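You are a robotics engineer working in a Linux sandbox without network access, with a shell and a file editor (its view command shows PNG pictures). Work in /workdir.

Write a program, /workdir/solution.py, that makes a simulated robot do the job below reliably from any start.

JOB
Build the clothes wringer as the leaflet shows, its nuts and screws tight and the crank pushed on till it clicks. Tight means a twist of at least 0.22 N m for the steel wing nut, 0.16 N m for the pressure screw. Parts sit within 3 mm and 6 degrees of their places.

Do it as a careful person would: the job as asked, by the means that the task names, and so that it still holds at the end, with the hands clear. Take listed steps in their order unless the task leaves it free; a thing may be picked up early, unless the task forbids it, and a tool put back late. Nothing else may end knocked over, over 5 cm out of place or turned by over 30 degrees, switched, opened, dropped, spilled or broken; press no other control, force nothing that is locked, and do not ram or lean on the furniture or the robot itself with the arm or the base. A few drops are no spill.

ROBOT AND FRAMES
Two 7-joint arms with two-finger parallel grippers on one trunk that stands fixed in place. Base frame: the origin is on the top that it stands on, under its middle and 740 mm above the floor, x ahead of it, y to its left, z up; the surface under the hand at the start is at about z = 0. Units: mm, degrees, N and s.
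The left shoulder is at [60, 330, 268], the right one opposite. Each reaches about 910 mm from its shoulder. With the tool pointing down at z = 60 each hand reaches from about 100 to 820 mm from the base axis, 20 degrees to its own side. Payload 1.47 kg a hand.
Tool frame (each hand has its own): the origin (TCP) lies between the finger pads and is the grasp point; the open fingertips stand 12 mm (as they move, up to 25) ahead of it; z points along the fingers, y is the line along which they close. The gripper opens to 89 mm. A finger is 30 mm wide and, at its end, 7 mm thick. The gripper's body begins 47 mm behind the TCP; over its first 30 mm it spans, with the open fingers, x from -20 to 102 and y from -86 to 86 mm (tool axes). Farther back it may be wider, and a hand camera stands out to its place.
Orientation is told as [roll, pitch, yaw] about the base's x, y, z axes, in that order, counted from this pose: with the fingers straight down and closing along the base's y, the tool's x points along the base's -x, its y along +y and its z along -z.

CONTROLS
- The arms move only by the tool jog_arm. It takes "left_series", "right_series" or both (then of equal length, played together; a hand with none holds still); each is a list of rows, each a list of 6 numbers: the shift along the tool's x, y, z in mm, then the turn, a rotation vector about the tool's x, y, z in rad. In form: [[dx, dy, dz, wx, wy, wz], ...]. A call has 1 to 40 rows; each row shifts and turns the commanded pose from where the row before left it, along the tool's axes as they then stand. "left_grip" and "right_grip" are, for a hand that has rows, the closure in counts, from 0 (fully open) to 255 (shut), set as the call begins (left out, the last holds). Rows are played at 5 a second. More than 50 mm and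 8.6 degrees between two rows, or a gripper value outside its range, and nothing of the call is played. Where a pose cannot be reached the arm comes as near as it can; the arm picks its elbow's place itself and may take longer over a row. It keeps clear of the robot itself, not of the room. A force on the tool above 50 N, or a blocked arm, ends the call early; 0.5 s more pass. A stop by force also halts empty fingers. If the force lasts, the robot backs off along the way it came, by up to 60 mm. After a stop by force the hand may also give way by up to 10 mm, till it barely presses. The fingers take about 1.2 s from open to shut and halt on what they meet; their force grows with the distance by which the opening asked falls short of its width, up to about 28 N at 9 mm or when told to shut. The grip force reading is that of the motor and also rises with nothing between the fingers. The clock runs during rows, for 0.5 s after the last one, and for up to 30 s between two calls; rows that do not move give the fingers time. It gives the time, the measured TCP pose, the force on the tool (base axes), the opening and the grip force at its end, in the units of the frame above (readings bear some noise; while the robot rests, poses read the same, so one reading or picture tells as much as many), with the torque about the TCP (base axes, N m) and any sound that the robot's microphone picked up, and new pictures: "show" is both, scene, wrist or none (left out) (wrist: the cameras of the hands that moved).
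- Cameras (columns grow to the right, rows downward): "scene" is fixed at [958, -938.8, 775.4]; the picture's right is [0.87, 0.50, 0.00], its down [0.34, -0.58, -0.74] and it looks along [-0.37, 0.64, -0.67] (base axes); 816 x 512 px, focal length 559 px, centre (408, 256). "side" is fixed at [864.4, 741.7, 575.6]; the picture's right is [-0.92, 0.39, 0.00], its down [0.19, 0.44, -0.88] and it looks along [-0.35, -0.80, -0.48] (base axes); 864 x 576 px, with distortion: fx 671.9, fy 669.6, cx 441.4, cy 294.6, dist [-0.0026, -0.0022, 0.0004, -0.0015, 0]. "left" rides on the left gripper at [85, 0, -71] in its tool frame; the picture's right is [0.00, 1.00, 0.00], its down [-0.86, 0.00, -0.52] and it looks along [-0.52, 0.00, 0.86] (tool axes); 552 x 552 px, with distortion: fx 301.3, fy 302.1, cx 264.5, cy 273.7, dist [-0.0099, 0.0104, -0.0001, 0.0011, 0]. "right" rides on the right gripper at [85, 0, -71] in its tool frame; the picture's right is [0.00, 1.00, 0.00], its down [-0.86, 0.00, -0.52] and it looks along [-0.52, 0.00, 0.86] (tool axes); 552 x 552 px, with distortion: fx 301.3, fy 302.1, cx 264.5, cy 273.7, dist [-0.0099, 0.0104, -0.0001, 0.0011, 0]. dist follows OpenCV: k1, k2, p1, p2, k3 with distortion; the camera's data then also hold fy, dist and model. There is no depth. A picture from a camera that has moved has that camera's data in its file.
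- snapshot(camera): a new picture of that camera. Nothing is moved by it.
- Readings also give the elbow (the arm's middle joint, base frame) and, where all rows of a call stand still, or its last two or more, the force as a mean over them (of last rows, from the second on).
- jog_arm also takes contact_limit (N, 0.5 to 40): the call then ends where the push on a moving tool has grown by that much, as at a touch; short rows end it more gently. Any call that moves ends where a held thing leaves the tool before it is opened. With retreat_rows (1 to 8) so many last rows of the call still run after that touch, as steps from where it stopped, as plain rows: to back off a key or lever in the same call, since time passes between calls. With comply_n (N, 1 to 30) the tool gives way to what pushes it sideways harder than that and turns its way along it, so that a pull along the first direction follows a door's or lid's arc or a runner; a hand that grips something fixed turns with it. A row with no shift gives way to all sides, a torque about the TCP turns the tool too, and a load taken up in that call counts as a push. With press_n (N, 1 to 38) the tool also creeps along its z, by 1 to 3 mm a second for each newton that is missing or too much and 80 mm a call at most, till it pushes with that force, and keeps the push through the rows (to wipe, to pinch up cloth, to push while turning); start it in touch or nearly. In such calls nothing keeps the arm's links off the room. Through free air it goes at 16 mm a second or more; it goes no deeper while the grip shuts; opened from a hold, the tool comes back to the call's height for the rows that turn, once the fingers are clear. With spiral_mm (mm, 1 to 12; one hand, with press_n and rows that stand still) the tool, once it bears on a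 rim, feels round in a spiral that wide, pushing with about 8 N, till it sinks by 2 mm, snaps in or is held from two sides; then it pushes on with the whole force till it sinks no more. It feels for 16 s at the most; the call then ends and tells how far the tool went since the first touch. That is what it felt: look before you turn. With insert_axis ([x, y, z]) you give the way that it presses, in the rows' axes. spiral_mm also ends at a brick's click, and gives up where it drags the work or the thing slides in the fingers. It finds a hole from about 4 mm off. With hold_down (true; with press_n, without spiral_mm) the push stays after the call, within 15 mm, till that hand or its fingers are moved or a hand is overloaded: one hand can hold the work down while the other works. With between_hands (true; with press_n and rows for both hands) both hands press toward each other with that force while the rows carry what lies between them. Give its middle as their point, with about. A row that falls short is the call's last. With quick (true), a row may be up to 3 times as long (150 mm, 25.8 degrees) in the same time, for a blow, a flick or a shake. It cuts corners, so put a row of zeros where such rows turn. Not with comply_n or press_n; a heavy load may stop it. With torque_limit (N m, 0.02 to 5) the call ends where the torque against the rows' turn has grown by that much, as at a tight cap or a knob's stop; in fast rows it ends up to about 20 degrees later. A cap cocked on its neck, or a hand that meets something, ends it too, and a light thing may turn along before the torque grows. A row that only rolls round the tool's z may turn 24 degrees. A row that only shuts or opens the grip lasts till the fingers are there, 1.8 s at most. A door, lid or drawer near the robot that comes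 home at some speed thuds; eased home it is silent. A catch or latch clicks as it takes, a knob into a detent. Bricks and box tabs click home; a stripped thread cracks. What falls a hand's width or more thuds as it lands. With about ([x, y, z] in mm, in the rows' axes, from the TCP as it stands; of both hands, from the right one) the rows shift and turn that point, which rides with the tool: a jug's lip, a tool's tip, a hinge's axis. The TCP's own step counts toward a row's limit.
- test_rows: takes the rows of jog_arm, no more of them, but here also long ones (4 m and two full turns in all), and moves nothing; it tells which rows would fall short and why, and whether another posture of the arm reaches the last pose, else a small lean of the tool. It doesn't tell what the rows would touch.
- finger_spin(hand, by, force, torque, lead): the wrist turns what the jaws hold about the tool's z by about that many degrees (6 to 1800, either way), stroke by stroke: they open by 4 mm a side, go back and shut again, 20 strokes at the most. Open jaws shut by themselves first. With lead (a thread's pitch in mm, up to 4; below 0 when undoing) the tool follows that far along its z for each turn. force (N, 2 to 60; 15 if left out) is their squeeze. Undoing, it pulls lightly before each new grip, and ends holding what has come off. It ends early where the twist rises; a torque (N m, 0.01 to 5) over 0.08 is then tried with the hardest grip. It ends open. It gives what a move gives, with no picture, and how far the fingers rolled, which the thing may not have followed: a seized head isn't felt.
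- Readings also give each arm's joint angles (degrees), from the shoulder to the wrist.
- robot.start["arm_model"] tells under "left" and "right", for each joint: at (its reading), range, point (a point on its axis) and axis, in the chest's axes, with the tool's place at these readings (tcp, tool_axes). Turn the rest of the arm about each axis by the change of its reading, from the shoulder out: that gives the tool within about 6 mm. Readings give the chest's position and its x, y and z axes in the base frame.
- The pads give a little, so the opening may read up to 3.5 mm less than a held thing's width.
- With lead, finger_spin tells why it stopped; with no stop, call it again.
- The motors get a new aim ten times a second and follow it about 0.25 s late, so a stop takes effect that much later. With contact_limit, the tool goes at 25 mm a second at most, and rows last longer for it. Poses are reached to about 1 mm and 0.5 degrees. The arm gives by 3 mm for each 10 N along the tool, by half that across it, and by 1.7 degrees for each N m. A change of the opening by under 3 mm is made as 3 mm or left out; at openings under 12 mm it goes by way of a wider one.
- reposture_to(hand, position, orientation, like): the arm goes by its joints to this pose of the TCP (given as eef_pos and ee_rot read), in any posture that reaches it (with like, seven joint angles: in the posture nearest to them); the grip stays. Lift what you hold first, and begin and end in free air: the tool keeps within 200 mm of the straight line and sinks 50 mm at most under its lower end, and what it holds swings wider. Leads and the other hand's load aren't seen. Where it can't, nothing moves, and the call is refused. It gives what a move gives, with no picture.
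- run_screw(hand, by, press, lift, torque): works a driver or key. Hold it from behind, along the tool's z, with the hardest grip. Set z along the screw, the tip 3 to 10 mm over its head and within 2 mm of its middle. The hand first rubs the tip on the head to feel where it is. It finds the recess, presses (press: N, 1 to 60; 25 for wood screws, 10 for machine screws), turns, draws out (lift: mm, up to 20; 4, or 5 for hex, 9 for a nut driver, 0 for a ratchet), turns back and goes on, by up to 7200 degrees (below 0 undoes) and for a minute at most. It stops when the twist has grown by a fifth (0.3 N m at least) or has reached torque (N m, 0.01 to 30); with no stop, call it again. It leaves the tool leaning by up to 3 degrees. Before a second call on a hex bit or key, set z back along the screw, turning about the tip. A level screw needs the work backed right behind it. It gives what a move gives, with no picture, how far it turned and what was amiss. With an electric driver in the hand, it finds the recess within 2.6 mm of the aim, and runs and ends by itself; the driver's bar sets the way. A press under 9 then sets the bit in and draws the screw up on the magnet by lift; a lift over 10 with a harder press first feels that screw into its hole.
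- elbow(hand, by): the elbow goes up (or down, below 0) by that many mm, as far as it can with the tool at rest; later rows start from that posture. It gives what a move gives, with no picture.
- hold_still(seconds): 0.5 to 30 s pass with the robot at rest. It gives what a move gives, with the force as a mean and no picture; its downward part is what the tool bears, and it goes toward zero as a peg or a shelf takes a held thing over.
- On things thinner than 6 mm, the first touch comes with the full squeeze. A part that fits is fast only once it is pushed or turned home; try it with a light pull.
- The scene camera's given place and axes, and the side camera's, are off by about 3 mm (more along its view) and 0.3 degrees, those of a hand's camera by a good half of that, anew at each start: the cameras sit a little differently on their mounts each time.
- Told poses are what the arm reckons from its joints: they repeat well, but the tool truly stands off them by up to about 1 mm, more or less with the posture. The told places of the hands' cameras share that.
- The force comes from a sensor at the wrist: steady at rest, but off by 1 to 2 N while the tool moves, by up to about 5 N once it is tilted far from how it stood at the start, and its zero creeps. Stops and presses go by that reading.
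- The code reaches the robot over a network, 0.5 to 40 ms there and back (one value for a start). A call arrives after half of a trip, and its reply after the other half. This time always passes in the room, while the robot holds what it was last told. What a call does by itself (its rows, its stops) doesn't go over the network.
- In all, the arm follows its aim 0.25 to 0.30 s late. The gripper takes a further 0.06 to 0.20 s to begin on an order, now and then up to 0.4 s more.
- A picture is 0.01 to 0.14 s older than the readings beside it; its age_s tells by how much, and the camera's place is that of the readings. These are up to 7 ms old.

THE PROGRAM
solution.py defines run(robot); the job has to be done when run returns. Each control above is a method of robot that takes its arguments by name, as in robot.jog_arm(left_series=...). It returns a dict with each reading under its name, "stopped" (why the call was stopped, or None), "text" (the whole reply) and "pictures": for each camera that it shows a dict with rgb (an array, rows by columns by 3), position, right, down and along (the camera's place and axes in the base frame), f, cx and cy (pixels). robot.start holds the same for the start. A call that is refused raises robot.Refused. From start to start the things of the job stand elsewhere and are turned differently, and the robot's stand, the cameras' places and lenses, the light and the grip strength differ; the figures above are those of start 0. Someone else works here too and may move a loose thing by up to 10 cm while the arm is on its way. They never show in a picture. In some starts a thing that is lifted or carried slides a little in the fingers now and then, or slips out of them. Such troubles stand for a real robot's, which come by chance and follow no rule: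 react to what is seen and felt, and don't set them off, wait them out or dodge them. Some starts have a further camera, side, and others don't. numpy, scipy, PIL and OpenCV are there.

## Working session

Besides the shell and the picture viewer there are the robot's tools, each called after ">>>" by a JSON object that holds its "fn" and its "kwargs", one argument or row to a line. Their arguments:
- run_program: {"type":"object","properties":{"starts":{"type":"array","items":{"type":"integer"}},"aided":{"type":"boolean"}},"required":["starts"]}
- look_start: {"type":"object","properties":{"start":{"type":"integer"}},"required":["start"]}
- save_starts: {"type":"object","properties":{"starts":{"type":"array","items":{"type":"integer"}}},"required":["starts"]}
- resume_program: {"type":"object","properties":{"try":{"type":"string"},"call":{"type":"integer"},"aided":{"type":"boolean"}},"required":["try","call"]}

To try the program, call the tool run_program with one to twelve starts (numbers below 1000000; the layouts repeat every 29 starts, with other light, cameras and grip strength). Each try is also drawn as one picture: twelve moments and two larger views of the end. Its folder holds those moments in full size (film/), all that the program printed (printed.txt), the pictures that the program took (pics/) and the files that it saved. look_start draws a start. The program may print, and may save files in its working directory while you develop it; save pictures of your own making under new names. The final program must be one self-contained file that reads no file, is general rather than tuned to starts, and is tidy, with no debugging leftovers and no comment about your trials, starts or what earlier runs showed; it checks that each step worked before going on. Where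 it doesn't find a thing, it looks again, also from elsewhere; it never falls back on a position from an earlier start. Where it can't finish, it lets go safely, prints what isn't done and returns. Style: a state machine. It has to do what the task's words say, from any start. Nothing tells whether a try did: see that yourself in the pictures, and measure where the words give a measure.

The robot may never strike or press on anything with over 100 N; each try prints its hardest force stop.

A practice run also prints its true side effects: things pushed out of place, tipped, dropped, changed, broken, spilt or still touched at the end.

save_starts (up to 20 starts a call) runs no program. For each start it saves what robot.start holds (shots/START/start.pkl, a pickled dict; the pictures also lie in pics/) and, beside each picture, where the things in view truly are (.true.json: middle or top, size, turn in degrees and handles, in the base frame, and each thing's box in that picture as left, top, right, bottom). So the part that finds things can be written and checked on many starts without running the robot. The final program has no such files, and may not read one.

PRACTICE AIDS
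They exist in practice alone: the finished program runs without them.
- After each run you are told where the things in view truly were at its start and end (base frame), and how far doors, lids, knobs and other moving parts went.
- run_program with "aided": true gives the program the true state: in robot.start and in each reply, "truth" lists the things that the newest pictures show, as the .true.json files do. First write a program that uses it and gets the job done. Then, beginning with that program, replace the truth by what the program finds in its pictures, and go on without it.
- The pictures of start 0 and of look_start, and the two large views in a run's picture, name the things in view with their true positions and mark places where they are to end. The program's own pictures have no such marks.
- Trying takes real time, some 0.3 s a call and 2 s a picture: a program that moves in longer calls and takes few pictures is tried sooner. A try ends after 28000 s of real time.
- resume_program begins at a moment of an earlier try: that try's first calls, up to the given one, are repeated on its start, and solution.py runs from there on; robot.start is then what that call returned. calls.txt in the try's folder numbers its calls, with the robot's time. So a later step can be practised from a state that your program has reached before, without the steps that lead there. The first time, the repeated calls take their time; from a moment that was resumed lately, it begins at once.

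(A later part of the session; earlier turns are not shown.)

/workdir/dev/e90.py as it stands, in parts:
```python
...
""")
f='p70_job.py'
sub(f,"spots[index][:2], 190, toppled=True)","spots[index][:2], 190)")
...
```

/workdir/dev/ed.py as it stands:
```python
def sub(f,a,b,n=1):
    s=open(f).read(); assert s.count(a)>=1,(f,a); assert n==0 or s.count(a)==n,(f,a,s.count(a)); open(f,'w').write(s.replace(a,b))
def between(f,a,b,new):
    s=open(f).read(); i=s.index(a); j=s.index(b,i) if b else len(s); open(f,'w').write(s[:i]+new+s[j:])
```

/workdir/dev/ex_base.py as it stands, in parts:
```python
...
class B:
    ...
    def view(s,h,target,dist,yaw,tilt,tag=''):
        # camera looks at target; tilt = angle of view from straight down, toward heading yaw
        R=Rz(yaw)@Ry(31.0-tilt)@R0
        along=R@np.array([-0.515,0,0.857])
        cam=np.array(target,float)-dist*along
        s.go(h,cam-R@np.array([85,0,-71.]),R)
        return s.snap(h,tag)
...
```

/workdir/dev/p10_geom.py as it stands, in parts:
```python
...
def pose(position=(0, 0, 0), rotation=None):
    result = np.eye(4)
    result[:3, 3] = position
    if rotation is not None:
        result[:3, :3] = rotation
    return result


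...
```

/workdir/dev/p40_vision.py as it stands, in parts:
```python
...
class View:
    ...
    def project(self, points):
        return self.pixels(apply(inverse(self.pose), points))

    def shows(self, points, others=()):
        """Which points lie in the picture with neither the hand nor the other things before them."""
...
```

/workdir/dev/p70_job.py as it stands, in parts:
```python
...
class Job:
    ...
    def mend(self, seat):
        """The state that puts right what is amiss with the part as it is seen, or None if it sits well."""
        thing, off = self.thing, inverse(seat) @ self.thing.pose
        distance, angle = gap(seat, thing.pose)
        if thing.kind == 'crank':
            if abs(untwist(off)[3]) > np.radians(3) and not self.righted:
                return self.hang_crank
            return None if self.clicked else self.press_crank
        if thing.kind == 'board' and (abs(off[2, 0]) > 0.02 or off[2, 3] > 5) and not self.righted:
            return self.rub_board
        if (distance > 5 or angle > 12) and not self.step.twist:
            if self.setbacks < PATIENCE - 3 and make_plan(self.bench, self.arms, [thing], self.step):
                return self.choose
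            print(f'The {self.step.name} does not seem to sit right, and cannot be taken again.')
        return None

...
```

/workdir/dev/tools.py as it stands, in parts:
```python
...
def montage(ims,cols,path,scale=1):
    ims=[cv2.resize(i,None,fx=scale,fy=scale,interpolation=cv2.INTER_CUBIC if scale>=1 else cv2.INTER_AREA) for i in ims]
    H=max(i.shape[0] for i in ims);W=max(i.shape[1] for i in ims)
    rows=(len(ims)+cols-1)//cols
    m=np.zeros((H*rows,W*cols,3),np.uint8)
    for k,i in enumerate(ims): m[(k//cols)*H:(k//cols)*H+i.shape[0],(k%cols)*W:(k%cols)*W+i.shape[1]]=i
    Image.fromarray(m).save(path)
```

```bash
cd /workdir/dev; cat p20_shape.py p30_parts.py
```

```text
# ---------------------------------------------------------------- solid models

class Prism:
    """A convex outline, drawn in the two axes that follow `axis`, pulled out along it."""

    def __init__(self, outline, axis, low, high, paint=None):
        outline = np.asarray(outline, float)
        side = np.roll(outline, -1, 0) - outline
        if np.sum(outline[:, 0] * side[:, 1] - outline[:, 1] * side[:, 0]) < 0:
            outline = outline[::-1]
            side = np.roll(outline, -1, 0) - outline
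        self.along, self.across = np.eye(3)[axis], np.eye(3)[[(axis + 1) % 3, (axis + 2) % 3]]
        self.low, self.high, self.paint = min(low, high), max(low, high), paint
        self.ring = outline @ self.across
        self.walls = unit(np.c_[side[:, 1], -side[:, 0]]) @ self.across
        self.normals = np.vstack([self.walls, -self.along, self.along])
        self.offsets = np.r_[np.sum(self.walls * self.ring, 1), -self.low, self.high]
        self.corners = np.vstack([self.ring + self.along * self.low, self.ring + self.along * self.high])

    def edges(self, spacing):
        """Rows of a point, the piece of edge that it stands for and the normals of the faces that meet there."""
        count = len(self.ring)
        for i in range(count):
            j = (i + 1) % count
            yield self.line(i, i + count, self.walls[i - 1], self.walls[i], spacing)
            yield self.line(i, j, self.walls[i], -self.along, spacing)
            yield self.line(i + count, j + count, self.walls[i], self.along, spacing)

    def line(self, i, j, first, second, spacing):
        a, b = self.corners[i], self.corners[j]
        length = np.linalg.norm(b - a)
        count = max(1, int(round(length / min(spacing, max(length / 5, 1.5)))))
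        points = a + np.outer((np.arange(count) + 0.5) / count, b - a)
        return np.hstack([points, np.tile(np.r_[(b - a) / count, first, second], (count, 1))])

    def outline(self, eye, spacing):
        return np.zeros((0, 12))

    def inner(self):
        """Points well inside, more of them in a larger solid."""
        middle, size = self.corners.mean(0), np.sort(np.ptp(self.corners, axis=0))
        count = int(np.clip(size[1] * size[2] / 120, 2, 40))
        mix = np.random.default_rng(0).dirichlet(np.full(len(self.corners), 1.5 / len(self.corners)), count)
        return middle + 0.7 * (mix @ self.corners - middle)


class Cylinder(Prism):
    def __init__(self, centre, radius, axis, low, high, paint=None, rims=(True, True)):
        angles = np.arange(16) * np.pi / 8
        super().__init__(np.asarray(centre) + radius * np.c_[np.cos(angles), np.sin(angles)], axis, low, high, paint)
        self.centre, self.radius, self.rims = np.asarray(centre, float) @ self.across, radius, rims

    def edges(self, spacing):
        for height, sign, shown in zip((self.low, self.high), (-1, 1), self.rims):
            if shown:
                yield circle(self.centre + self.along * height, self.radius, self.along * sign, self.across)

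    def outline(self, eye, spacing):
        """The two lines along which the round wall turns away from the eye."""
        toward = eye - self.centre - self.along * (eye @ self.along)
        sine = min(self.radius / max(np.linalg.norm(toward), 1e-6), 0.999)
        toward = unit(toward)
        length = self.high - self.low
        count = max(2, int(round(length / min(spacing, max(length / 5, 1.5)))))
        heights = self.low + (np.arange(count) + 0.5) / count * length
        rows = []
        for sign in (-1, 1):
            out = toward * sine + sign * np.cross(self.along, toward) * np.sqrt(1 - sine ** 2)
            points = self.centre + out * self.radius + np.outer(heights, self.along)
            rows.append(np.hstack([points, np.tile(np.r_[self.along * length / count, out, toward], (count, 1))]))
        return np.vstack(rows)


def circle(centre, radius, normal, across, hole=False):
    count = int(np.clip(radius * 3, 12, 24))
    angles = (np.arange(count) + 0.5) * 2 * np.pi / count
    out = np.c_[np.cos(angles), np.sin(angles)] @ across
    face = np.tile(normal, (count, 1))
    pieces = np.cross(face, out) * 2 * np.pi * radius / count
    return np.hstack([centre + radius * out, pieces, face if hole else out, face])


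def box(xs, ys, zs, paint=None):
    return Prism([(xs[0], ys[0]), (xs[1], ys[0]), (xs[1], ys[1]), (xs[0], ys[1])], 2, zs[0], zs[1], paint)


def hole(x, y, z, radius, facing=1):
    return circle(np.array([x, y, z], float), radius, Z * facing, np.eye(3)[:2], hole=True)


def ring_of(paint, radius, z):
    return [(paint, rot(Z, angle) @ (radius, 0, z)) for angle in range(30, 360, 60)]


class Shape:
    """A union of convex solids, with points along its true edges, which may be rounded, and spots of paint."""

    def __init__(self, solids, marks=(), spacing=8.0, rounding=0.0, spots=()):
        self.solids, self.spacing, self.rounding = solids, spacing, rounding
        self.normals = np.vstack([s.normals for s in self.solids])
        self.offsets = np.concatenate([s.offsets for s in self.solids])
        self.starts = np.cumsum([0] + [len(s.offsets) for s in self.solids[:-1]])
        self.corners = np.vstack([s.corners for s in self.solids])
        self.low, self.high = self.corners.min(0), self.corners.max(0)
        rows = np.vstack([edge for s in solids for edge in s.edges(spacing)])
        self.skin = np.vstack([self.corners, rows[:, :3]] + [s.outline(eye, spacing)[:, :3] for s in solids
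                                                            for eye in 1e4 * np.eye(3)])
        filled = sum(self.contains(rows[:, :3] + 0.4 * (a * rows[:, 6:9] + b * rows[:, 9:]), 0.0).astype(int)
                     for a, b in ((1, 1), (1, -1), (-1, 1)))
        concave = filled == 2
        rows[concave, 6:] = np.tile(rows[concave, 6:9], 2)
        self.rows = np.vstack([rows[filled % 2 == 0], *marks])
        painted = [(s.paint, point) for s in solids if s.paint for point in s.inner()] + list(spots)
        self.paints = np.array([paint for paint, _ in painted])
        self.inner = np.array([point for _, point in painted]).reshape(-1, 3)

    def depth(self, points):
        """How far each point lies outside the shape, by the nearest face plane; negative inside."""
        return np.maximum.reduceat(points @ self.normals.T - self.offsets, self.starts, axis=1).min(1)

    def contains(self, points, margin):
        return self.depth(points) < margin

    def blocks(self, eye, points, margin=-0.25):
        """Whether the shape, grown by the margin, stands between the eye and each point."""
        rate = (points - eye) @ self.normals.T
        room = self.offsets + margin - self.normals @ eye
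        cross = room / np.where(np.abs(rate) < 1e-9, 1e-9, rate)
        enter = np.maximum.reduceat(np.where(rate <= -1e-9, cross, 0.0), self.starts, axis=1)
        leave = np.minimum.reduceat(np.where(rate > -1e-9, cross, 1.0), self.starts, axis=1)
        return (enter < np.minimum(leave, 1.0)).any(1)

    def seen(self, eye):
        """Points and tangents of the edges that face an eye given in the shape's own axes."""
        rows = np.vstack([self.rows] + [s.outline(eye, self.spacing) for s in self.solids])
        points, tangents, first, second = np.split(rows, 4, axis=1)
        sight, middle = unit(eye - points), first + second
        facing = np.c_[np.sum(sight * first, 1), np.sum(sight * second, 1)]
        grazed = unit(np.cross(tangents, sight))
        grazed *= np.sign(np.sum(grazed * middle, 1, keepdims=True))
        inset = np.where(facing.min(1, keepdims=True) > 0.2, unit(middle), grazed)
        inset -= middle / (1 + np.sum(first * second, 1, keepdims=True))
        inset[(np.arange(len(rows)) >= len(self.rows)) | np.all(first == second, 1)] = 0
        shown = facing.max(1) > 0.08
        shown[shown] = ~self.blocks(eye, points[shown])
        return (points + self.rounding * inset)[shown], tangents[shown]
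# ---------------------------------------------------------------- the kit

POST = 118.0
SIDES = (1, -1)
TRAY_FLOOR, TRAY_RIBS, TRAY_RIM = 4.0, 14.0, 16.0


def frame_shape():
    solids = [box((-140, 140), (-75, 75), (0, 12), 'green')]
    for end in SIDES:
        thick = (end * POST - 12, end * POST + 12)
        solids += [box((-90, 90), (end * 27, end * 31), (12, 16), 'green'),
                   box(thick, (-13, 13), (12, 56), 'green'),
                   Cylinder((end * POST, -end * 20), 3, 2, 184, 208)]
        for side in SIDES:
            wing = [(side * 27, 72), (side * 68, 72), (side * 68, 65), (side * 27, 25)]
            solids += [box(thick, (side * 13, side * 27), (12, 184), 'green'),
                       Prism(wing, 0, end * POST - 6, end * POST + 6, 'green'),
                       Cylinder((end * POST, side * 53), 2.5, 2, 72, 82)]
    return Shape(solids, rounding=1.8)


def pan_shape():
    walls = [box((-104, 104), (side * 23.1, side * 24.6), (-10, 10), 'grey') for side in SIDES]
    walls += [box((side * 102.5, side * 104), (-23.1, 23.1), (-10, 10), 'grey') for side in SIDES]
    return Shape(walls + [box((-102.5, 102.5), (-23.1, 23.1), (-10, -8.5), 'grey')], rounding=0.5)


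def bearing_shape():
    solids = [box((-12.8, 12.8), (-6, 6), (-10, -0.7), 'brass')]
    for side in SIDES:
        solids.append(box((-12.8, 12.8), (side * 6, side * 12.2), (-10, 10), 'brass'))
        for end in SIDES:
            solids.append(box((end * 12.8, end * 16.5), (side * 6, side * 19), (-6.5, 10), 'brass'))
        solids.append(box((side * 12.8, side * 16.5), (-6, 6), (-6.5, -0.7), 'brass'))
    return Shape(solids, spacing=3, rounding=1.3)


def saddle_shape():
    flanges = [box((end * 12.8, end * 16.5), (-19, 19), (-10, 0.3), 'brown') for end in SIDES]
    return Shape([box((-12.8, 12.8), (-12.4, 12.4), (-14, 0.3), 'brown'), Cylinder((0, 0), 4, 2, 0.3, 13, 'brown')]
                 + flanges, spacing=3, rounding=0.8)


def roller_shape(cranked):
    solids = [Cylinder((0, 0), 20, 0, -100, 100, 'white')]
    for end in SIDES:
        if cranked:
            solids += [Cylinder((0, 0), 14, 0, end * 100, end * 104.5, 'brass'),
                       Cylinder((0, 0), 12.2, 0, end * 107, end * 129, 'brass')]
        solids.append(Cylinder((0, 0), 5, 0, end * 100, 163 if cranked and end > 0 else end * 136))
    return Shape(solids, rounding=2.5)


def plank_shape(half_width, half_height, holes):
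    marks = [hole(x, y, side * half_height, radius, side) for x, y, radius in holes for side in SIDES]
    return Shape([box((-130, 130), (-half_width, half_width), (-half_height, half_height), 'wood')], marks)


def bar_shape():
    tongues = [box((end * 105, end * 130), (-12.4, 12.4), (-6, 6), 'green') for end in SIDES]
    return Shape([box((-105, 105), (-16, 16), (-6, 6), 'green')] + tongues)


def spring_shape():
    return Shape([Cylinder((0, 0), 8.4, 2, 0, 24)], [hole(0, 0, 23, 5.9), hole(0, 0, 1, 5.9, -1)], 3, 1.5,
                 ring_of('dark', 3.3, 22.5) + ring_of('steel', 7.2, 23))


def nut_shape():
    wings = [Prism([(3, side * 8), (12, side * 18), (19, side * 18), (19, side * 13), (8, side * 5)], 1, -1.75, 1.75)
             for side in SIDES]
    spots = [('steel', (side * x, 0, x + 2)) for side in SIDES for x in (10, 12, 14, 16)]
    return Shape([Cylinder((0, 0), 8, 2, 0, 8)] + wings, [hole(0, 0, 8, 3)], 2, spots=spots + ring_of('steel', 5.5, 8))


def screw_shape():
    return Shape([box((-18, 18), (-3.7, 3.7), (32, 50), 'red'), Cylinder((0, 0), 8, 2, 24.5, 32, 'red'),
                  Cylinder((0, 0), 4, 2, 0, 24.5)], spacing=3, rounding=1.0)


def crank_shape():
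    return Shape([Cylinder((0, 0), 10.6, 0, -18.6, 6.3, 'green'), box((-5, 5), (10, 75.3), (-5, 5), 'green'),
                  Cylinder((70.3, 0), 11, 0, 5.5, 66, 'orange')], spacing=4)


def tray_shape(x, y, ribs=()):
    walls = [box((-x, x), (side * (y - 4.5), side * y), (0, TRAY_RIM)) for side in SIDES]
    walls += [box((side * (x - 4.5), side * x), (-y, y), (0, TRAY_RIM)) for side in SIDES]
    return Shape(walls + [box((-x, x), (-y, y), (0, TRAY_FLOOR)), *ribs])


FRAME = frame_shape()
LARGE_TRAY = tray_shape(165, 140, [box((end * 80, end * 88), (87, 129), (0, TRAY_RIBS)) for end in SIDES])
SMALL_TRAY = tray_shape(62, 144.5)
SOCKET = Shape([Cylinder((0, 0), 11, 2, 0, 19)], spacing=4)
SHAPES = {
    'frame': FRAME,
    'pan': pan_shape(),
    'bearing': bearing_shape(),
    'plain roller': roller_shape(False),
    'crank roller': roller_shape(True),
    'saddle': saddle_shape(),
    'spring': spring_shape(),
    'bar': bar_shape(),
    'beam': plank_shape(27, 8, [(end * POST, -end * 20, 3.5) for end in SIDES] + [(end * 58, 0, 4.2) for end in SIDES]),
    'nut': nut_shape(),
    'screw': screw_shape(),
    'board': plank_shape(22, 6, [(end * POST, 0, 3.6) for end in SIDES]),
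    'crank': crank_shape(),
}


# ---------------------------------------------------------------- the hand

CAMERA = pose((85, 0, -71), np.array([[0, 1, 0], [-0.8557, 0, -0.5175], [-0.5175, 0, 0.8557]]).T)


def fingertip(opening):
    """How far the fingertips stand ahead of the tool's origin."""
    return float(np.sqrt(55 ** 2 - (opening / 2 - 9) ** 2) - 30.04)


def closure(opening):
    return int(round(np.interp(opening, (0, 3.2, 7.6, 16, 26, 36.8, 46.8, 58, 68, 78.8, 88.8),
                               (255, 245, 230, 210, 180, 150, 120, 90, 60, 30, 0))))


@functools.lru_cache(maxsize=None)
def hand_shape(opening, whole=True):
    """The gripper at an opening in whole mm; if not whole, only as much as its own camera sees."""
    tip, pad = fingertip(opening), opening / 2
    knuckle = np.interp(opening, (0, 33, 44, 89), (53, 67, 70.5, 87))
    solids = [box((-28, 28), (-48, 48), (-85, -45)) if whole else box((-24, 24), (-90, 90), (-85, -49.5))]
    for side in SIDES:
        link = [(side * pad, tip - 40), (side * (pad + 22), tip - 40), (side * (pad + 30), tip - 55), (0, -50)]
        solids += [box((-15.5, 15.5), (side * pad, side * (pad + 7)), (tip - 11, tip)),
                   box((-15.5, 15.5), (side * pad, side * (pad + 14)), (tip - 40, tip - 11)),
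                   Prism(link[:3] + [(side * min(pad + 4, 20), -47)], 0, -15, 15),
                   box((-8, 8), (side * 30, side * knuckle), (tip - 78, tip - 58))]
    if whole:
        solids += [box((-37, 37), (-48, 48), (-120, -85)), Cylinder((0, 0), 46, 2, -285, -120),
                   box((-57, -31), (-16, 16), (-118, -80)), box((75, 112), (-13, 13), (-96, -62)),
                   box((28, 75), (-13, 13), (-110, -80))]
    return Shape(solids)
```

```bash
cd /workdir/dev; cat t75.py; python t75.py | cut -c1-220 | tail -70
```

```text
import re,glob,collections
n=0
for f in sorted(glob.glob('/workdir/runs/0[012]*_start*/log.txt')):
    L=open(f).read().split('\n'); st=''; takes=collections.Counter()
    for i,l in enumerate(L):
        m=re.match(r'\[(\d+) t=(\d+).*?\] (\w+): (.*?) (\(|$)',l)
        if m: st=(m.group(1),m.group(3),m.group(4))
        if l.startswith('   #') and 'left the tool' in l: print(f[14:25],st,re.search(r'row \d+',l).group(0),'thud' in l, next((re.sub(r'np.float64','',x)[:110] for x in L[i:i+12] if 'took in' in x),''))
        if l.startswith('Setback') and ('no longer' in l or 'slid' in l): print('      ',f[14:25],st,l[9:])
016_start23 ('943', 'take', 'near feed board') row 2 False     took in [('board', 1.16, [545.0, 279.0, 23.0])] missing []
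016_start23 ('955', 'take', 'near feed board') row 1 False     took in [('board', 1.19, [546.0, 284.0, 23.0])] missing []
016_start23 ('1001', 'take', 'far feed board') row 2 False     took in [('board', 0.94, [520.0, -580.0, 24.0])] missing []
016_start23 ('1013', 'take', 'far feed board') row 2 False     took in [('board', 0.91, [524.0, -601.0, 24.0])] missing []
       016_start26 ('54', 'try_beside', 'drip pan') the drip pan has slid in the fingers
016_start26 ('606', 'take', 'near feed board') row 1 False     took in [('board', 1.1, [479.0, -671.0, 17.0])] missing []
016_start26 ('666', 'take', 'far feed board') row 1 False     took in [('board', 1.15, [530.0, 239.0, 20.0])] missing []
       016_start3/ ('186', 'approach', 'left saddle') the saddle is no longer where it was
016_start3/ ('691', 'carry', 'far feed board') row 4 False     took in [('board', 1.13, [541.0, -628.0, 20.0])] missing []
016_start3/ ('714', 'take', 'far feed board') row 4 False     took in [('board', 1.14, [541.0, -632.0, 20.0])] missing []
       016_start4/ ('519', 'try_beside', 'left pressure screw') the left pressure screw has slid in the fingers
016_start4/ ('622', 'carry', 'far feed board') row 17 False     took in [('board', 1.19, [528.0, -632.0, 21.0])] missing []
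016_start4/ ('639', 'recover', 'far feed board') row 1 False     took in [('board', 1.21, [535.0, -634.0, 21.0])] missing []
016_start5/ ('686', 'take', 'near feed board') row 2 False     took in [('board', 1.16, [522.0, 212.0, 22.0])] missing []
016_start7/ ('59', 'carry', 'right bearing') row 7 False     took in [('bearing', 1.14, [573.0, -453.0, 14.0])] missing []
016_start7/ ('320', 'take', 'right wing nut') row 4 False     took in [('nut', 1.38, [663.0, -217.0, 4.0])] missing []
       016_start9/ ('498', 'try_beside', 'left pressure screw') the left pressure screw has slid in the fingers
       016_start9/ ('549', 'try_beside', 'left pressure screw') the left pressure screw has slid in the fingers
016_start9/ ('760', 'take', 'near feed board') row 1 False     took in [('board', 1.17, [536.0, 198.0, 22.0])] missing []
       018_start26 ('128', 'carry', 'near feed board') the frame is no longer where it was
       019_start12 ('50', 'approach', 'right bearing') the bearing is no longer where it was
019_start12 ('651', 'take', 'near feed board') row 4 False     took in [('board', 1.19, [530.0, 222.0, 20.0])] missing []
019_start12 ('686', 'take', 'far feed board') row 4 False     took in [('board', 1.05, [467.0, -661.0, 22.0])] missing []
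       019_start18 ('71', 'approach', 'left bearing') the bearing is no longer where it was
       019_start19 ('79', 'approach', 'left bearing') the bearing is no longer where it was
       019_start20 ('214', 'try_beside', 'crank roller') the crank roller has slid in the fingers
019_start20 ('745', 'take', 'far feed board') row 4 False     took in [('board', 0.6, [610.0, -617.0, 25.0])] missing []
019_start20 ('748', 'recover', 'far feed board') row 1 False     took in [('board', 0.6, [610.0, -617.0, 25.0])] missing []
       019_start21 ('59', 'try_beside', 'drip pan') the drip pan has slid in the fingers
       019_start24 ('163', 'approach', 'right saddle') the saddle is no longer where it was
021_start26 ('126', 'take', 'near feed board') row 4 False     took in [('board', 1.19, [527.0, 229.0, 22.0])] missing []
021_start26 ('160', 'carry', 'far feed board') row 4 False     took in [('board', 1.07, [476.0, -662.0, 21.0])] missing []
021_start3/ ('84', 'carry', 'far feed board') row 5 False     took in [('board', 1.13, [543.0, -624.0, 20.0])] missing []
       024_start31 ('244', 'approach', 'left spring') the spring is no longer where it was
       024_start35 ('295', 'try_beside', 'top beam') the top beam has slid in the fingers
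024_start37 ('34', 'carry', 'drip pan') row 9 True     took in [('pan', 1.04, [513.0, 199.0, 14.0])] missing []
       024_start37 ('57', 'approach', 'drip pan') the pan is no longer where it was
       024_start44 ('27', 'approach', 'drip pan') the pan is no longer where it was
024_start48 ('266', 'carry', 'top beam') row 4 False     took in [('beam', 0.97, [524.0, 142.0, 22.0])] missing []
024_start48 ('278', 'take', 'top beam') row 4 False     took in [('beam', 1.07, [524.0, 142.0, 22.0])] missing []
024_start48 ('317', 'carry', 'right wing nut') row 1 False     took in [('nut', 1.4, [660.0, -320.0, 4.0])] missing []
024_start48 ('460', 'take', 'right pressure screw') row 4 False     took in [('screw', 1.59, [607.0, -254.0, 4.0])] missing []
025_start8/ ('60', 'carry', 'drip pan') row 6 True     took in [('bar', 1.06, [519.0, 271.0, 20.0])] missing ['spring']
026_start11 ('250', 'take', 'pressure bar') row 4 False     took in [('bar', 0.96, [530.0, 116.0, 20.0])] missing []
       026_start11 ('69', 'try_beside', 'drip pan') the drip pan has slid in the fingers
       026_start12 ('65', 'try_beside', 'drip pan') the drip pan has slid in the fingers
       026_start12 ('250', 'approach', 'left spring') the spring is no longer where it was
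       026_start12 ('26', 'approach', 'drip pan') the pan is no longer where it was
026_start12 ('314', 'carry', 'right wing nut') row 5 False     took in [('nut', 1.46, [668.0, -318.0, 4.0])] missing []
       026_start12 ('608', 'carry', 'near feed board') the frame is no longer where it was
       026_start12 ('637', 'carry', 'near feed board') the frame is no longer where it was
       026_start12 ('78', 'try_beside', 'drip pan') the drip pan has slid in the fingers
       026_start12 ('128', 'try_beside', 'drip pan') the drip pan has slid in the fingers
026_start12 ('476', 'take', 'left wing nut') row 3 False     took in [('nut', 1.51, [661.0, -159.0, 4.0])] missing []
       026_start12 ('240', 'approach', 'left spring') the spring is no longer where it was
       026_start12 ('572', 'carry', 'near feed board') the frame is no longer where it was
026_start13 ('34', 'carry', 'drip pan') row 6 False     took in [('pan', 1.18, [523.0, 4.0, 14.0])] missing []
026_start13 ('598', 'take', 'left pressure screw') row 4 False     took in [('screw', 1.66, [617.0, -267.0, 4.0])] missing []
026_start14 ('513', 'carry', 'left pressure screw') row 5 False     took in [('screw', 0.71, [610.0, -310.0, 4.0])] missing []
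       026_start14 ('518', 'approach', 'left pressure screw') the screw is no longer where it was
       027_start10 ('61', 'approach', 'right spring') the spring is no longer where it was
       027_start10 ('97', 'approach', 'right spring') the spring is no longer where it was
       027_start11 ('134', 'approach', 'right saddle') the saddle is no longer where it was
       027_start6/ ('44', 'approach', 'right pressure screw') the screw is no longer where it was
027_start8/ ('30', 'take', 'right pressure screw') row 3 False     took in [('screw', 1.63, [611.0, -61.0, 4.0])] missing []
       027_start8/ ('52', 'approach', 'right pressure screw') the screw is no longer where it was
028_start14 ('30', 'take', 'drip pan') row 4 False     took in [('pan', 0.89, [521.0, 43.0, 14.0])] missing []
028_start14 ('501', 'take', 'left pressure screw') row 4 False     took in [('screw', 1.68, [610.0, -277.0, 4.0])] missing []
       028_start16 ('317', 'approach', 'right wing nut') the nut is no longer where it was
028_start16 ('57', 'take', 'right bearing') row 4 False     took in [('bearing', 1.1, [567.0, -565.0, 14.0])] missing []
```

```bash
cd /workdir/dev; python - <<'EOF'
from ed import *
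sub('p70_job.py',"if (distance > 5 or angle > 12)","if (distance > 6 or angle > 12)")
EOF
rm -rf ../dev_bak_029safe; cp -r . ../dev_bak_029safe; cat t85.py; cat x2.py; cat t81.py; for s in 6 7 8; do echo == $s; grep "^\[\|Setback\|took in" ../runs/027_start$s/log.txt | cut -c1-130 | sed -n '4,60p' | grep -v choose; done
```

```text
from st import *
from crops import nos
def mk_screw(p):
    a,b,c,w,t,R,r,rd=p
    return Shape([box((-w,w),(-t,t),(b,c),'red'),Cylinder((0,0),R,2,a,b,'red'),Cylinder((0,0),r,2,0,a)],spacing=3,rounding=rd)
P=np.array([24.5,32,50,18,3.7,8,4,1.0]); sort=TOPPLED['screw']; cases=[]
for run,no,c in (('027_start6',40,(660,-225)),('027_start7',39,(596,-135)),('027_start8',50,(599,-81)),('026_start144',518,(606,-323))):
    vs=[view(run,n) for n in nos(run) if n>=no]; vs=[v for v in vs if v.shows(np.array([[*c,12.]])).all() and np.linalg.norm(v.pose[:3,3]-(*c,12))<330]
    sh=SHAPES['screw']; R=[track(vs[0],sh,g,sort.doubt,(),vs[1:6]) for sc,g in sweep(vs[0],sh,sort.lyings[0],c,45,360,6)]
    w=max(R,key=lambda r:r[1])[0]; cases.append([vs[:7],w]); print(run,len(vs),[round(likeness(v,sh,w) or 0,2) for v in vs[:7]],w[:3,3],w[2,:3])
def score(p,upd=False):
    sh=mk_screw(p); s=[]
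    for c in cases:
        w=refine(c[0],sh,c[1],c[1],sort.doubt)
        if upd: c[1]=w
        s+=[likeness(v,sh,w) or 0 for v in c[0]]
    return np.mean(s)
best=score(P,True); print(best)
for it in range(3):
    for k,d in enumerate((1,1,1,.6,.4,.5,.4,.5)):
        for sg in (1,-1):
            while True:
                q=P.copy(); q[k]+=sg*d/(1+it*.5); s=score(q)
                if s>best+.002: P,best=q,score(q,True)
                else: break
    print(P,best,flush=True)
sh=mk_screw(P); ims=[]
for vs,w in cases:
    print(w[:3,3],w[2,:3],'bottom',apply(w,sh.corners)[:,2].min().round(1))
    for v in (vs[0],vs[-1]): ims.append(cv2.resize(draw(v,[(sh,w)],6,10),(380,380)))
montage(ims,4,'/workdir/pics/m.png')
import os
START = int(os.getcwd().split('start')[-1].split('_')[0]) if 'start' in os.getcwd() else 0
T_MAX = 800
DROPS = list({0: ['screw'] * 3, 1: ['screw'] * 3, 2: ['screw'] * 3, 3: ['spring'] * 3, 4: ['spring'] * 3, 5: ['nut', 'nut', 'bearing', 'bearing', 'saddle', 'saddle']}[START % 6])
RNG = np.random.default_rng(START)
HOOK = {}
def EXTRA(job): pass
def _next(s):
    if not DROPS: s.todo = []; return
    kind = DROPS[0]; s.todo = [next(t for t in STEPS if t.kind == kind)]
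    for o in s.bench.loose(kind)[1:]: o.seat = inverse(s.bench.frame) @ o.pose
_choose = Job.choose
def _ch(s):
    if s.frame_known and not HOOK.get('begun'): HOOK['begun'] = True; _next(s)
    return _choose(s)
Job.choose = _ch
_carry = Job.carry
def _ca(s):
    if not s.step.lasting: return _carry(s)
    arm = s.arm
    if HOOK.get('dropped'): print('RECOVERED', s.step.kind)
    s.setbacks, s.searches, s.last_seen, s.bench.doubted, s.bench.failed = 0, 0, None, [], []
    if not DROPS or DROPS[0] != s.step.kind:
        HOOK['dropped'] = False
        s.plan.goal, s.plan.release = inverse(s.bench.frame) @ s.thing.pose, 0.0
        s.step = laying_down(s.step.kind, s.plan.goal); _next(s)
        return _carry(s)
    DROPS.pop(0); HOOK['dropped'] = True
    off = np.r_[RNG.normal(size=2) * 7, RNG.uniform(5, 45)]
    arm.move(shifted(arm.aim, off) @ pose(rotation=rot(Y, RNG.uniform(-1, 1) * 22)), pace=15)
    print('DROP', s.step.kind, off)
    arm.grip(s.plan.grip.width + 8)
    raise Setback('dropped')
Job.carry = _ca
_finish = Job.finish
def _fi(s):
    kind = s.todo[0].kind if s.todo else None
    while DROPS and DROPS[0] == kind: DROPS.pop(0)
    if DROPS and not any(a.load for a in s.arms):
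        print('GIVEN UP', kind); HOOK['dropped'] = False
        s.setbacks, s.searches, s.last_seen, s.bench.doubted, s.bench.failed = 0, 0, None, [], []
        _next(s); return s.choose
    return _finish(s)
Job.finish = _fi
from st import *
import st,re,sys
st.view=lambda *a:None
kind=sys.argv[1]; N=int(sys.argv[2]); rng=np.random.default_rng(int(sys.argv[3]) if len(sys.argv)>3 else 0)
runs=[d.split('/')[-1] for d in sorted(glob.glob('/workdir/runs/02[46]_start*'))]
def at(run,name):
    for l in open(f'/workdir/runs/{run}/log.txt'):
        m=re.match(r'\[(\d+) t=\d+ r=\d+\] (\w+): (.*)',l)
        if m and m[2] in('choose',) and name in m[3]: return int(m[1])
ok=0
for i in range(N):
    run=runs[rng.integers(len(runs))]; name=rng.choice(['right','left'])+' '+('spring' if kind=='spring' else 'pressure screw')
    n=at(run,name)
    if n is None: continue
    j=state(run,n); b=j.bench; b.sockets=[t.pose for t in state(run,at(run,'right bearing')).bench.loose('screw')]
    step=next(s for s in STEPS if s.name==name); th=b.loose(kind)[0]; p=th.pose[:3,3]
    for o in b.loose(kind)[1:]: o.seat=inverse(b.frame)@o.pose
    while True:
        roll=rng.choice([0,20,-20]) if kind=='screw' else 0
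        w=flat(*(p[:2]+rng.normal(size=2)*25),0,rng.uniform(0,360))@pose(rotation=rot(X,90+(0 if kind=='spring' else -9 if roll else 13))@rot(Z,roll))
        w=shifted(w,Z*(4-apply(w,th.shape.corners)[:,2].min()))
        if clearance(th.shape,shifted(w,Z*.3),b.solids(th)+b.tray_solids()+[(SOCKET,s) for s in b.sockets])>0: break
    th.pose=w; out=[]; t=time.time()
    for k in range(5):
        f=make_plan(b,j.arms,[th],step)
        if f: out.append('DONE'+(' direct' if th.toppled else '')); ok+=1; break
        f=make_detour(b,j.arms,[th],step)
        if not f: out.append('FAIL take=%s'%can_take(b,j.arms,th)); break
        s,t2,pl=f; tool=t2.pose@pl.grip.pose; t2.pose=b.frame@pl.goal; tool2=t2.pose@pl.grip.pose
        out.append('%s %s w%.0f lean %.0f->%.0f %s %s'%(pl.arm.side[0],t2.kind,pl.grip.width,180-tilt_of(tool),180-tilt_of(tool2),'lie' if t2.toppled else 'up',t2.pose[:2,3].round()))
    print(run[4:],w[:2,3].round(),'dir %.0f'%np.degrees(np.arctan2(w[1,2],w[0,2])),'%.0fs'%(time.time()-t),' | '.join(out),flush=True)
print(ok,N)
== 6
    took in [('beam', 1.09, [542.0, 150.0, 22.0]), ('board', 1.16, [484.0, 245.0, 24.0]), ('bar', 1.07, [546.0, 82.0, 20.0]), ('pa
[27 t=78 r=241] approach: right pressure screw ('right', array([ 0. ,  0. , 60.7]), 0.0, 21.4, 0.0, True, 0)
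[31 t=95 r=280] take: right pressure screw 
[34 t=101 r=299] carry: right pressure screw (8.0, array([-0.1 ,  0.  , -1.  , -0.01, -0.01,  0.  ]))
Setback: dropped
[36 t=103 r=310] recover: right pressure screw 
[38 t=106 r=318] search: right pressure screw 
    took in [('screw', 0.86, [647.0, -250.0, 14.0]), ('spring', 1.07, [606.0, -267.0, 12.0])] missing []
[40 t=109 r=357] search: right pressure screw 
    took in [] missing ['screw']
[42 t=136 r=420] search: right pressure screw 
    took in [('screw', 0.64, [663.0, -214.0, 4.0])] missing []
[44 t=140 r=435] approach: right pressure screw ('right', array([ 0. ,  0. , 60.7]), 0.0, 21.4, 0.0, True, 0)
Setback: the screw is no longer where it was
[47 t=147 r=456] recover: right pressure screw 
[49 t=149 r=463] search: right pressure screw 
    took in [('screw', 0.61, [649.0, -251.0, 7.0])] missing []
[51 t=152 r=479] search: right pressure screw 
    took in [] missing ['screw']
[53 t=160 r=508] search: right pressure screw 
    took in [] missing ['screw']
[55 t=167 r=527] search: right pressure screw 
    took in [] missing ['screw']
[58 t=176 r=553] search: right pressure screw 
    took in [] missing ['screw']
[62 t=187 r=589] search: right pressure screw 
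    took in [] missing ['screw']
[64 t=191 r=606] search: right pressure screw 
    took in [] missing ['screw']
[66 t=197 r=629] search: right pressure screw 
    took in [] missing ['screw']
[68 t=204 r=652] search: right pressure screw 
    took in [] missing ['screw']
[72 t=215 r=684] search: right pressure screw 
    took in [] missing ['screw']
[75 t=224 r=710] search: right pressure screw 
[75 t=224 r=710] finish: right pressure screw 
== 7
    took in [('beam', 1.09, [525.0, 243.0, 22.0]), ('board', 1.07, [585.0, 333.0, 22.0]), ('bar', 0.98, [525.0, 174.0, 20.0]), ('p
[26 t=79 r=262] approach: right pressure screw ('right', array([ 0. ,  0. , 60.7]), 0.0, 21.4, 0.0, True, 0)
[30 t=95 r=303] take: right pressure screw 
[33 t=101 r=326] carry: right pressure screw (7.9, array([-0.3 , -0.1 , -0.4 ,  0.01, -0.04,  0.  ]))
Setback: dropped
[35 t=104 r=335] recover: right pressure screw 
[37 t=106 r=341] search: right pressure screw 
    took in [('spring', 0.65, [606.0, -164.0, 4.0])] missing ['screw']
[39 t=110 r=355] search: right pressure screw 
    took in [] missing ['screw']
[41 t=114 r=369] search: right pressure screw 
    took in [] missing ['screw']
[44 t=121 r=389] search: right pressure screw 
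    took in [] missing ['screw']
[47 t=129 r=408] search: right pressure screw 
    took in [('spring', np.float64(0.66), [417.0, -274.0, 12.0])] missing ['screw']
[51 t=140 r=440] search: right pressure screw 
    took in [] missing ['screw']
[53 t=144 r=454] search: right pressure screw 
    took in [] missing ['screw']
[55 t=148 r=469] search: right pressure screw 
    took in [('spring', 0.8, [434.0, -294.0, 12.0])] missing ['screw']
[58 t=158 r=502] search: right pressure screw 
    took in [] missing ['screw']
[61 t=168 r=529] search: right pressure screw 
    took in [] missing ['screw']
[65 t=178 r=560] search: right pressure screw 
[65 t=178 r=560] finish: right pressure screw 
== 8
    took in [('beam', 1.06, [518.0, 342.0, 22.0]), ('board', 1.09, [517.0, 415.0, 20.0]), ('bar', 0.88, [519.0, 273.0, 20.0]), ('p
[26 t=80 r=249] approach: right pressure screw ('right', array([ 0. ,  0. , 60.7]), 0.0, 21.4, 0.0, True, 0)
[30 t=96 r=300] take: right pressure screw 
Setback: the right arm was stopped: stopped in row 3 (right hand): the held thing left the tool; the commanded pose is now the mea
[33 t=102 r=318] recover: right pressure screw 
[35 t=105 r=326] search: right pressure screw 
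    took in [('screw', 1.63, [611.0, -61.0, 4.0])] missing []
[37 t=109 r=340] approach: right pressure screw ('right', array([ 0. ,  0. , 60.7]), 0.0, 21.4, 0.0, True, 0)
[41 t=117 r=364] take: right pressure screw 
[44 t=123 r=385] carry: right pressure screw (8.1, array([ 0.  ,  0.5 , -0.1 , -0.06,  0.  , -0.01]))
Setback: dropped
[46 t=126 r=396] recover: right pressure screw 
[48 t=128 r=404] search: right pressure screw 
    took in [('screw', 0.8, [590.0, -52.0, 11.0])] missing []
[50 t=132 r=433] search: right pressure screw 
    took in [('screw', 0.8, [602.0, -77.0, 4.0])] missing []
[52 t=146 r=473] approach: right pressure screw ('right', array([ 0. ,  0. , 60.7]), 0.0, 21.4, 0.0, True, 0)
Setback: the screw is no longer where it was
[54 t=151 r=488] recover: right pressure screw 
[56 t=154 r=494] search: right pressure screw 
    took in [] missing ['screw']
[58 t=157 r=509] search: right pressure screw 
    took in [] missing ['screw']
[60 t=164 r=533] search: right pressure screw 
    took in [] missing ['screw']
[62 t=170 r=554] search: right pressure screw 
    took in [] missing ['screw']
[65 t=178 r=583] search: right pressure screw 
    took in [] missing ['screw']
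[68 t=189 r=613] search: right pressure screw 
    took in [] missing ['screw']
[71 t=193 r=629] search: right pressure screw 
    took in [] missing ['screw']
[73 t=197 r=644] search: right pressure screw 
    took in [] missing ['screw']
[76 t=208 r=675] search: right pressure screw 
    took in [] missing ['screw']
[79 t=217 r=704] search: right pressure screw 
    took in [] missing ['screw']
[83 t=228 r=735] search: right pressure screw 
[83 t=228 r=735] finish: right pressure screw 
```

```bash
cd /workdir/dev; cat > t94.py <<'EOF'
from st import *
ims=[]
for run,ns,c in (('027_start6',(40,42,49,51),(660,-225)),('027_start7',(39,41,53,55),(596,-135)),('027_start8',(50,52,58,60),(599,-81)),('026_start144',(518,527,529,541),(606,-323))):
    for n in ns:
        v=view(run,n); px=v.project(np.array([[*c,12.]]))[0]; x,y=np.clip(px.astype(int),70,552-70)
        im=v.rgb.clip(0,255).astype(np.uint8)[y-70:y+70,x-70:x+70]
        ims.append(cv2.resize(im,(400,400),interpolation=cv2.INTER_CUBIC))
montage(ims,4,'/workdir/pics/m.png')
EOF
python t94.py
```

```text
Traceback (most recent call last):
  File "/workdir/dev/t94.py", line 5, in <module>
    v=view(run,n); px=v.project(np.array([[*c,12.]]))[0]; x,y=np.clip(px.astype(int),70,552-70)
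  File "/workdir/dev/lib.py", line 16, in view
    d=pickle.load(open(f'/workdir/runs/{run}/v{no:04d}.pkl','rb')); return View(d['pic'],d['opening'],d['mount'],d.get('shift',np.eye(4)))
                  ~~~~^^^^^^^^^^^^^^^^^^^^^^^^^^^^^^^^^^^^^^^^^^^
FileNotFoundError: [Errno 2] No such file or directory: '/workdir/runs/027_start6/v0049.pkl'
```

View /workdir/pics/m.png

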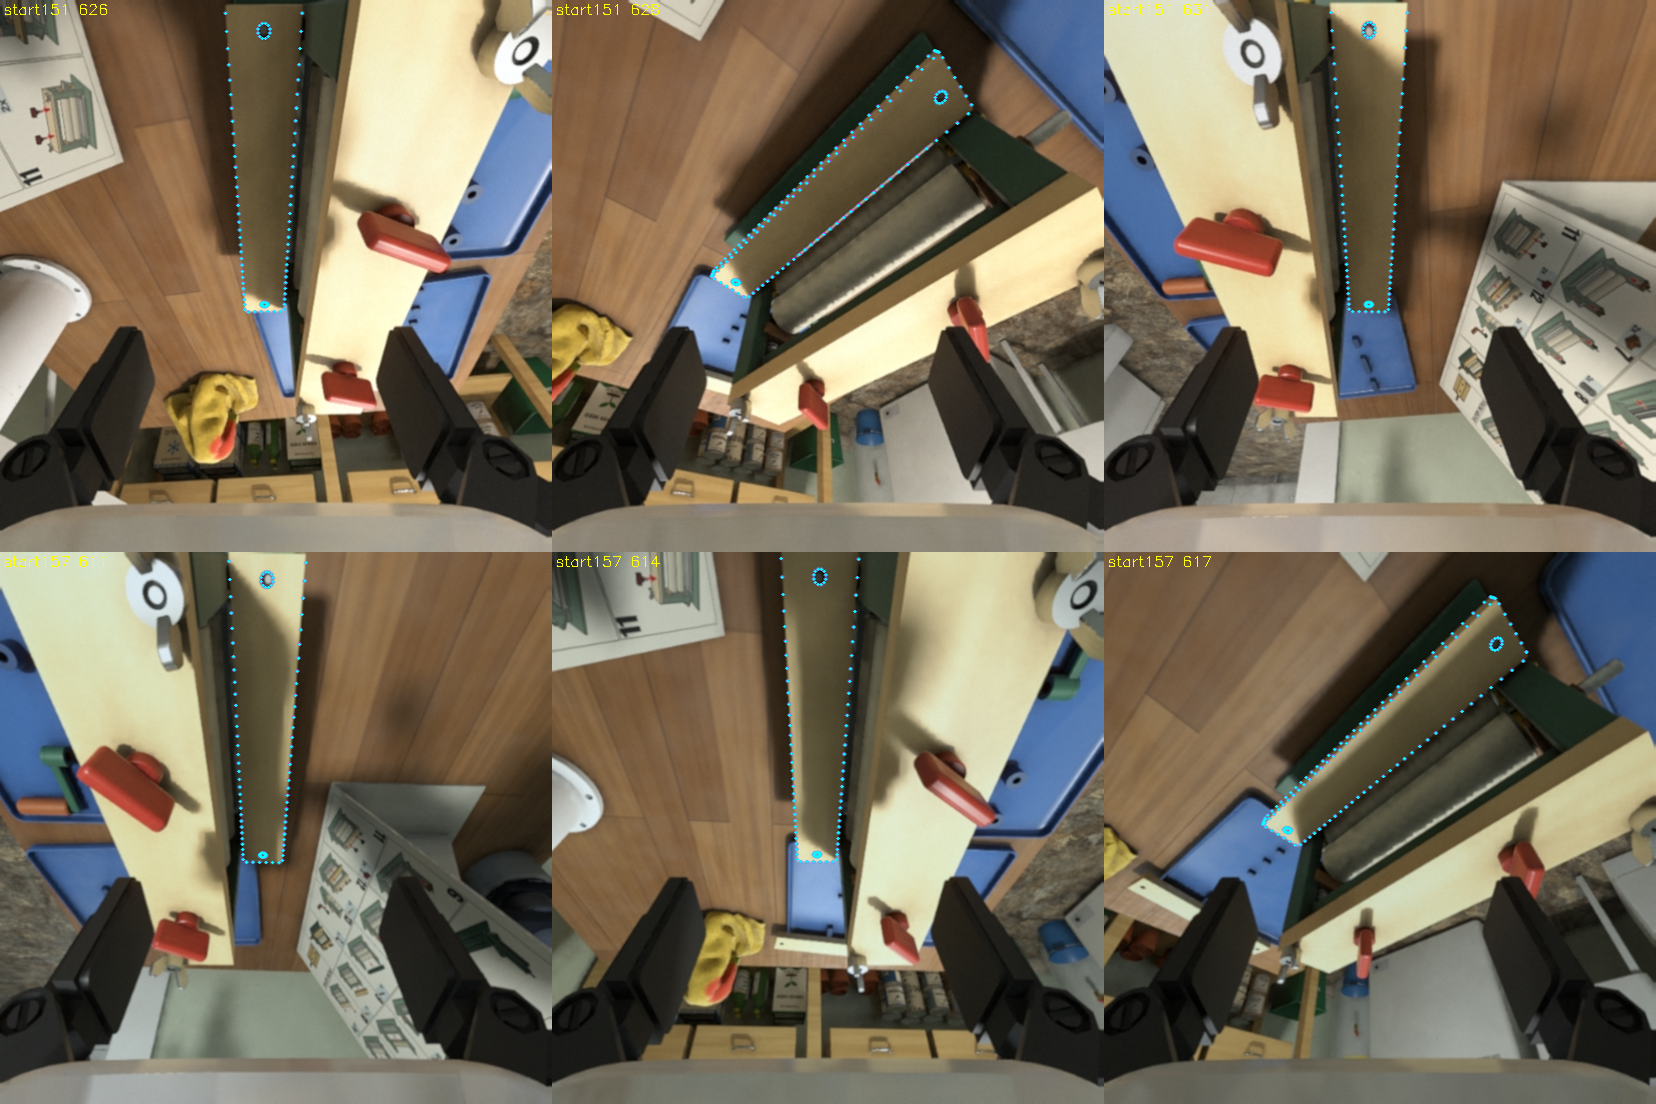

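```bash
cd /workdir/dev; cat > t94.py <<'EOF'
from st import *
CASES=(('027_start6',40,(660,-225)),('027_start7',39,(596,-135)),('027_start8',50,(599,-81)),('026_start144',518,(606,-323)))
def nos(run): return sorted(int(x[-8:-4]) for x in glob.glob(f'/workdir/runs/{run}/v*.pkl'))
if __name__=='__main__':
  ims=[]
  for run,no,c in CASES:
    vs=[(n,view(run,n)) for n in nos(run) if n>=no]; vs=[(n,v) for n,v in vs if v.shows(np.array([[*c,12.]])).all() and np.linalg.norm(v.pose[:3,3]-(*c,12))<330]
    print(run,[(n,round(np.linalg.norm(v.pose[:3,3]-(*c,12)))) for n,v in vs])
    for n,v in (vs+vs)[:5]:
        px=v.project(np.array([[*c,12.]]))[0]; x,y=np.clip(px.astype(int),70,552-70)
        im=v.rgb.clip(0,255).astype(np.uint8)[y-70:y+70,x-70:x+70]
        ims.append(cv2.resize(im,(340,340),interpolation=cv2.INTER_CUBIC))
  montage(ims,5,'/workdir/pics/m.png')
EOF
python t94.py
```

```text
027_start6 [(40, 252), (42, 252), (44, 250), (47, 243), (51, 250), (53, 250), (64, 253), (66, 250)]
027_start7 [(39, 258), (41, 260), (53, 251), (55, 260)]
027_start8 [(50, 253), (52, 253), (54, 242), (58, 257), (60, 263), (71, 257), (73, 273)]
026_start144 [(518, 251), (520, 240), (522, 175), (527, 251), (529, 271), (539, 250), (541, 285)]
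```

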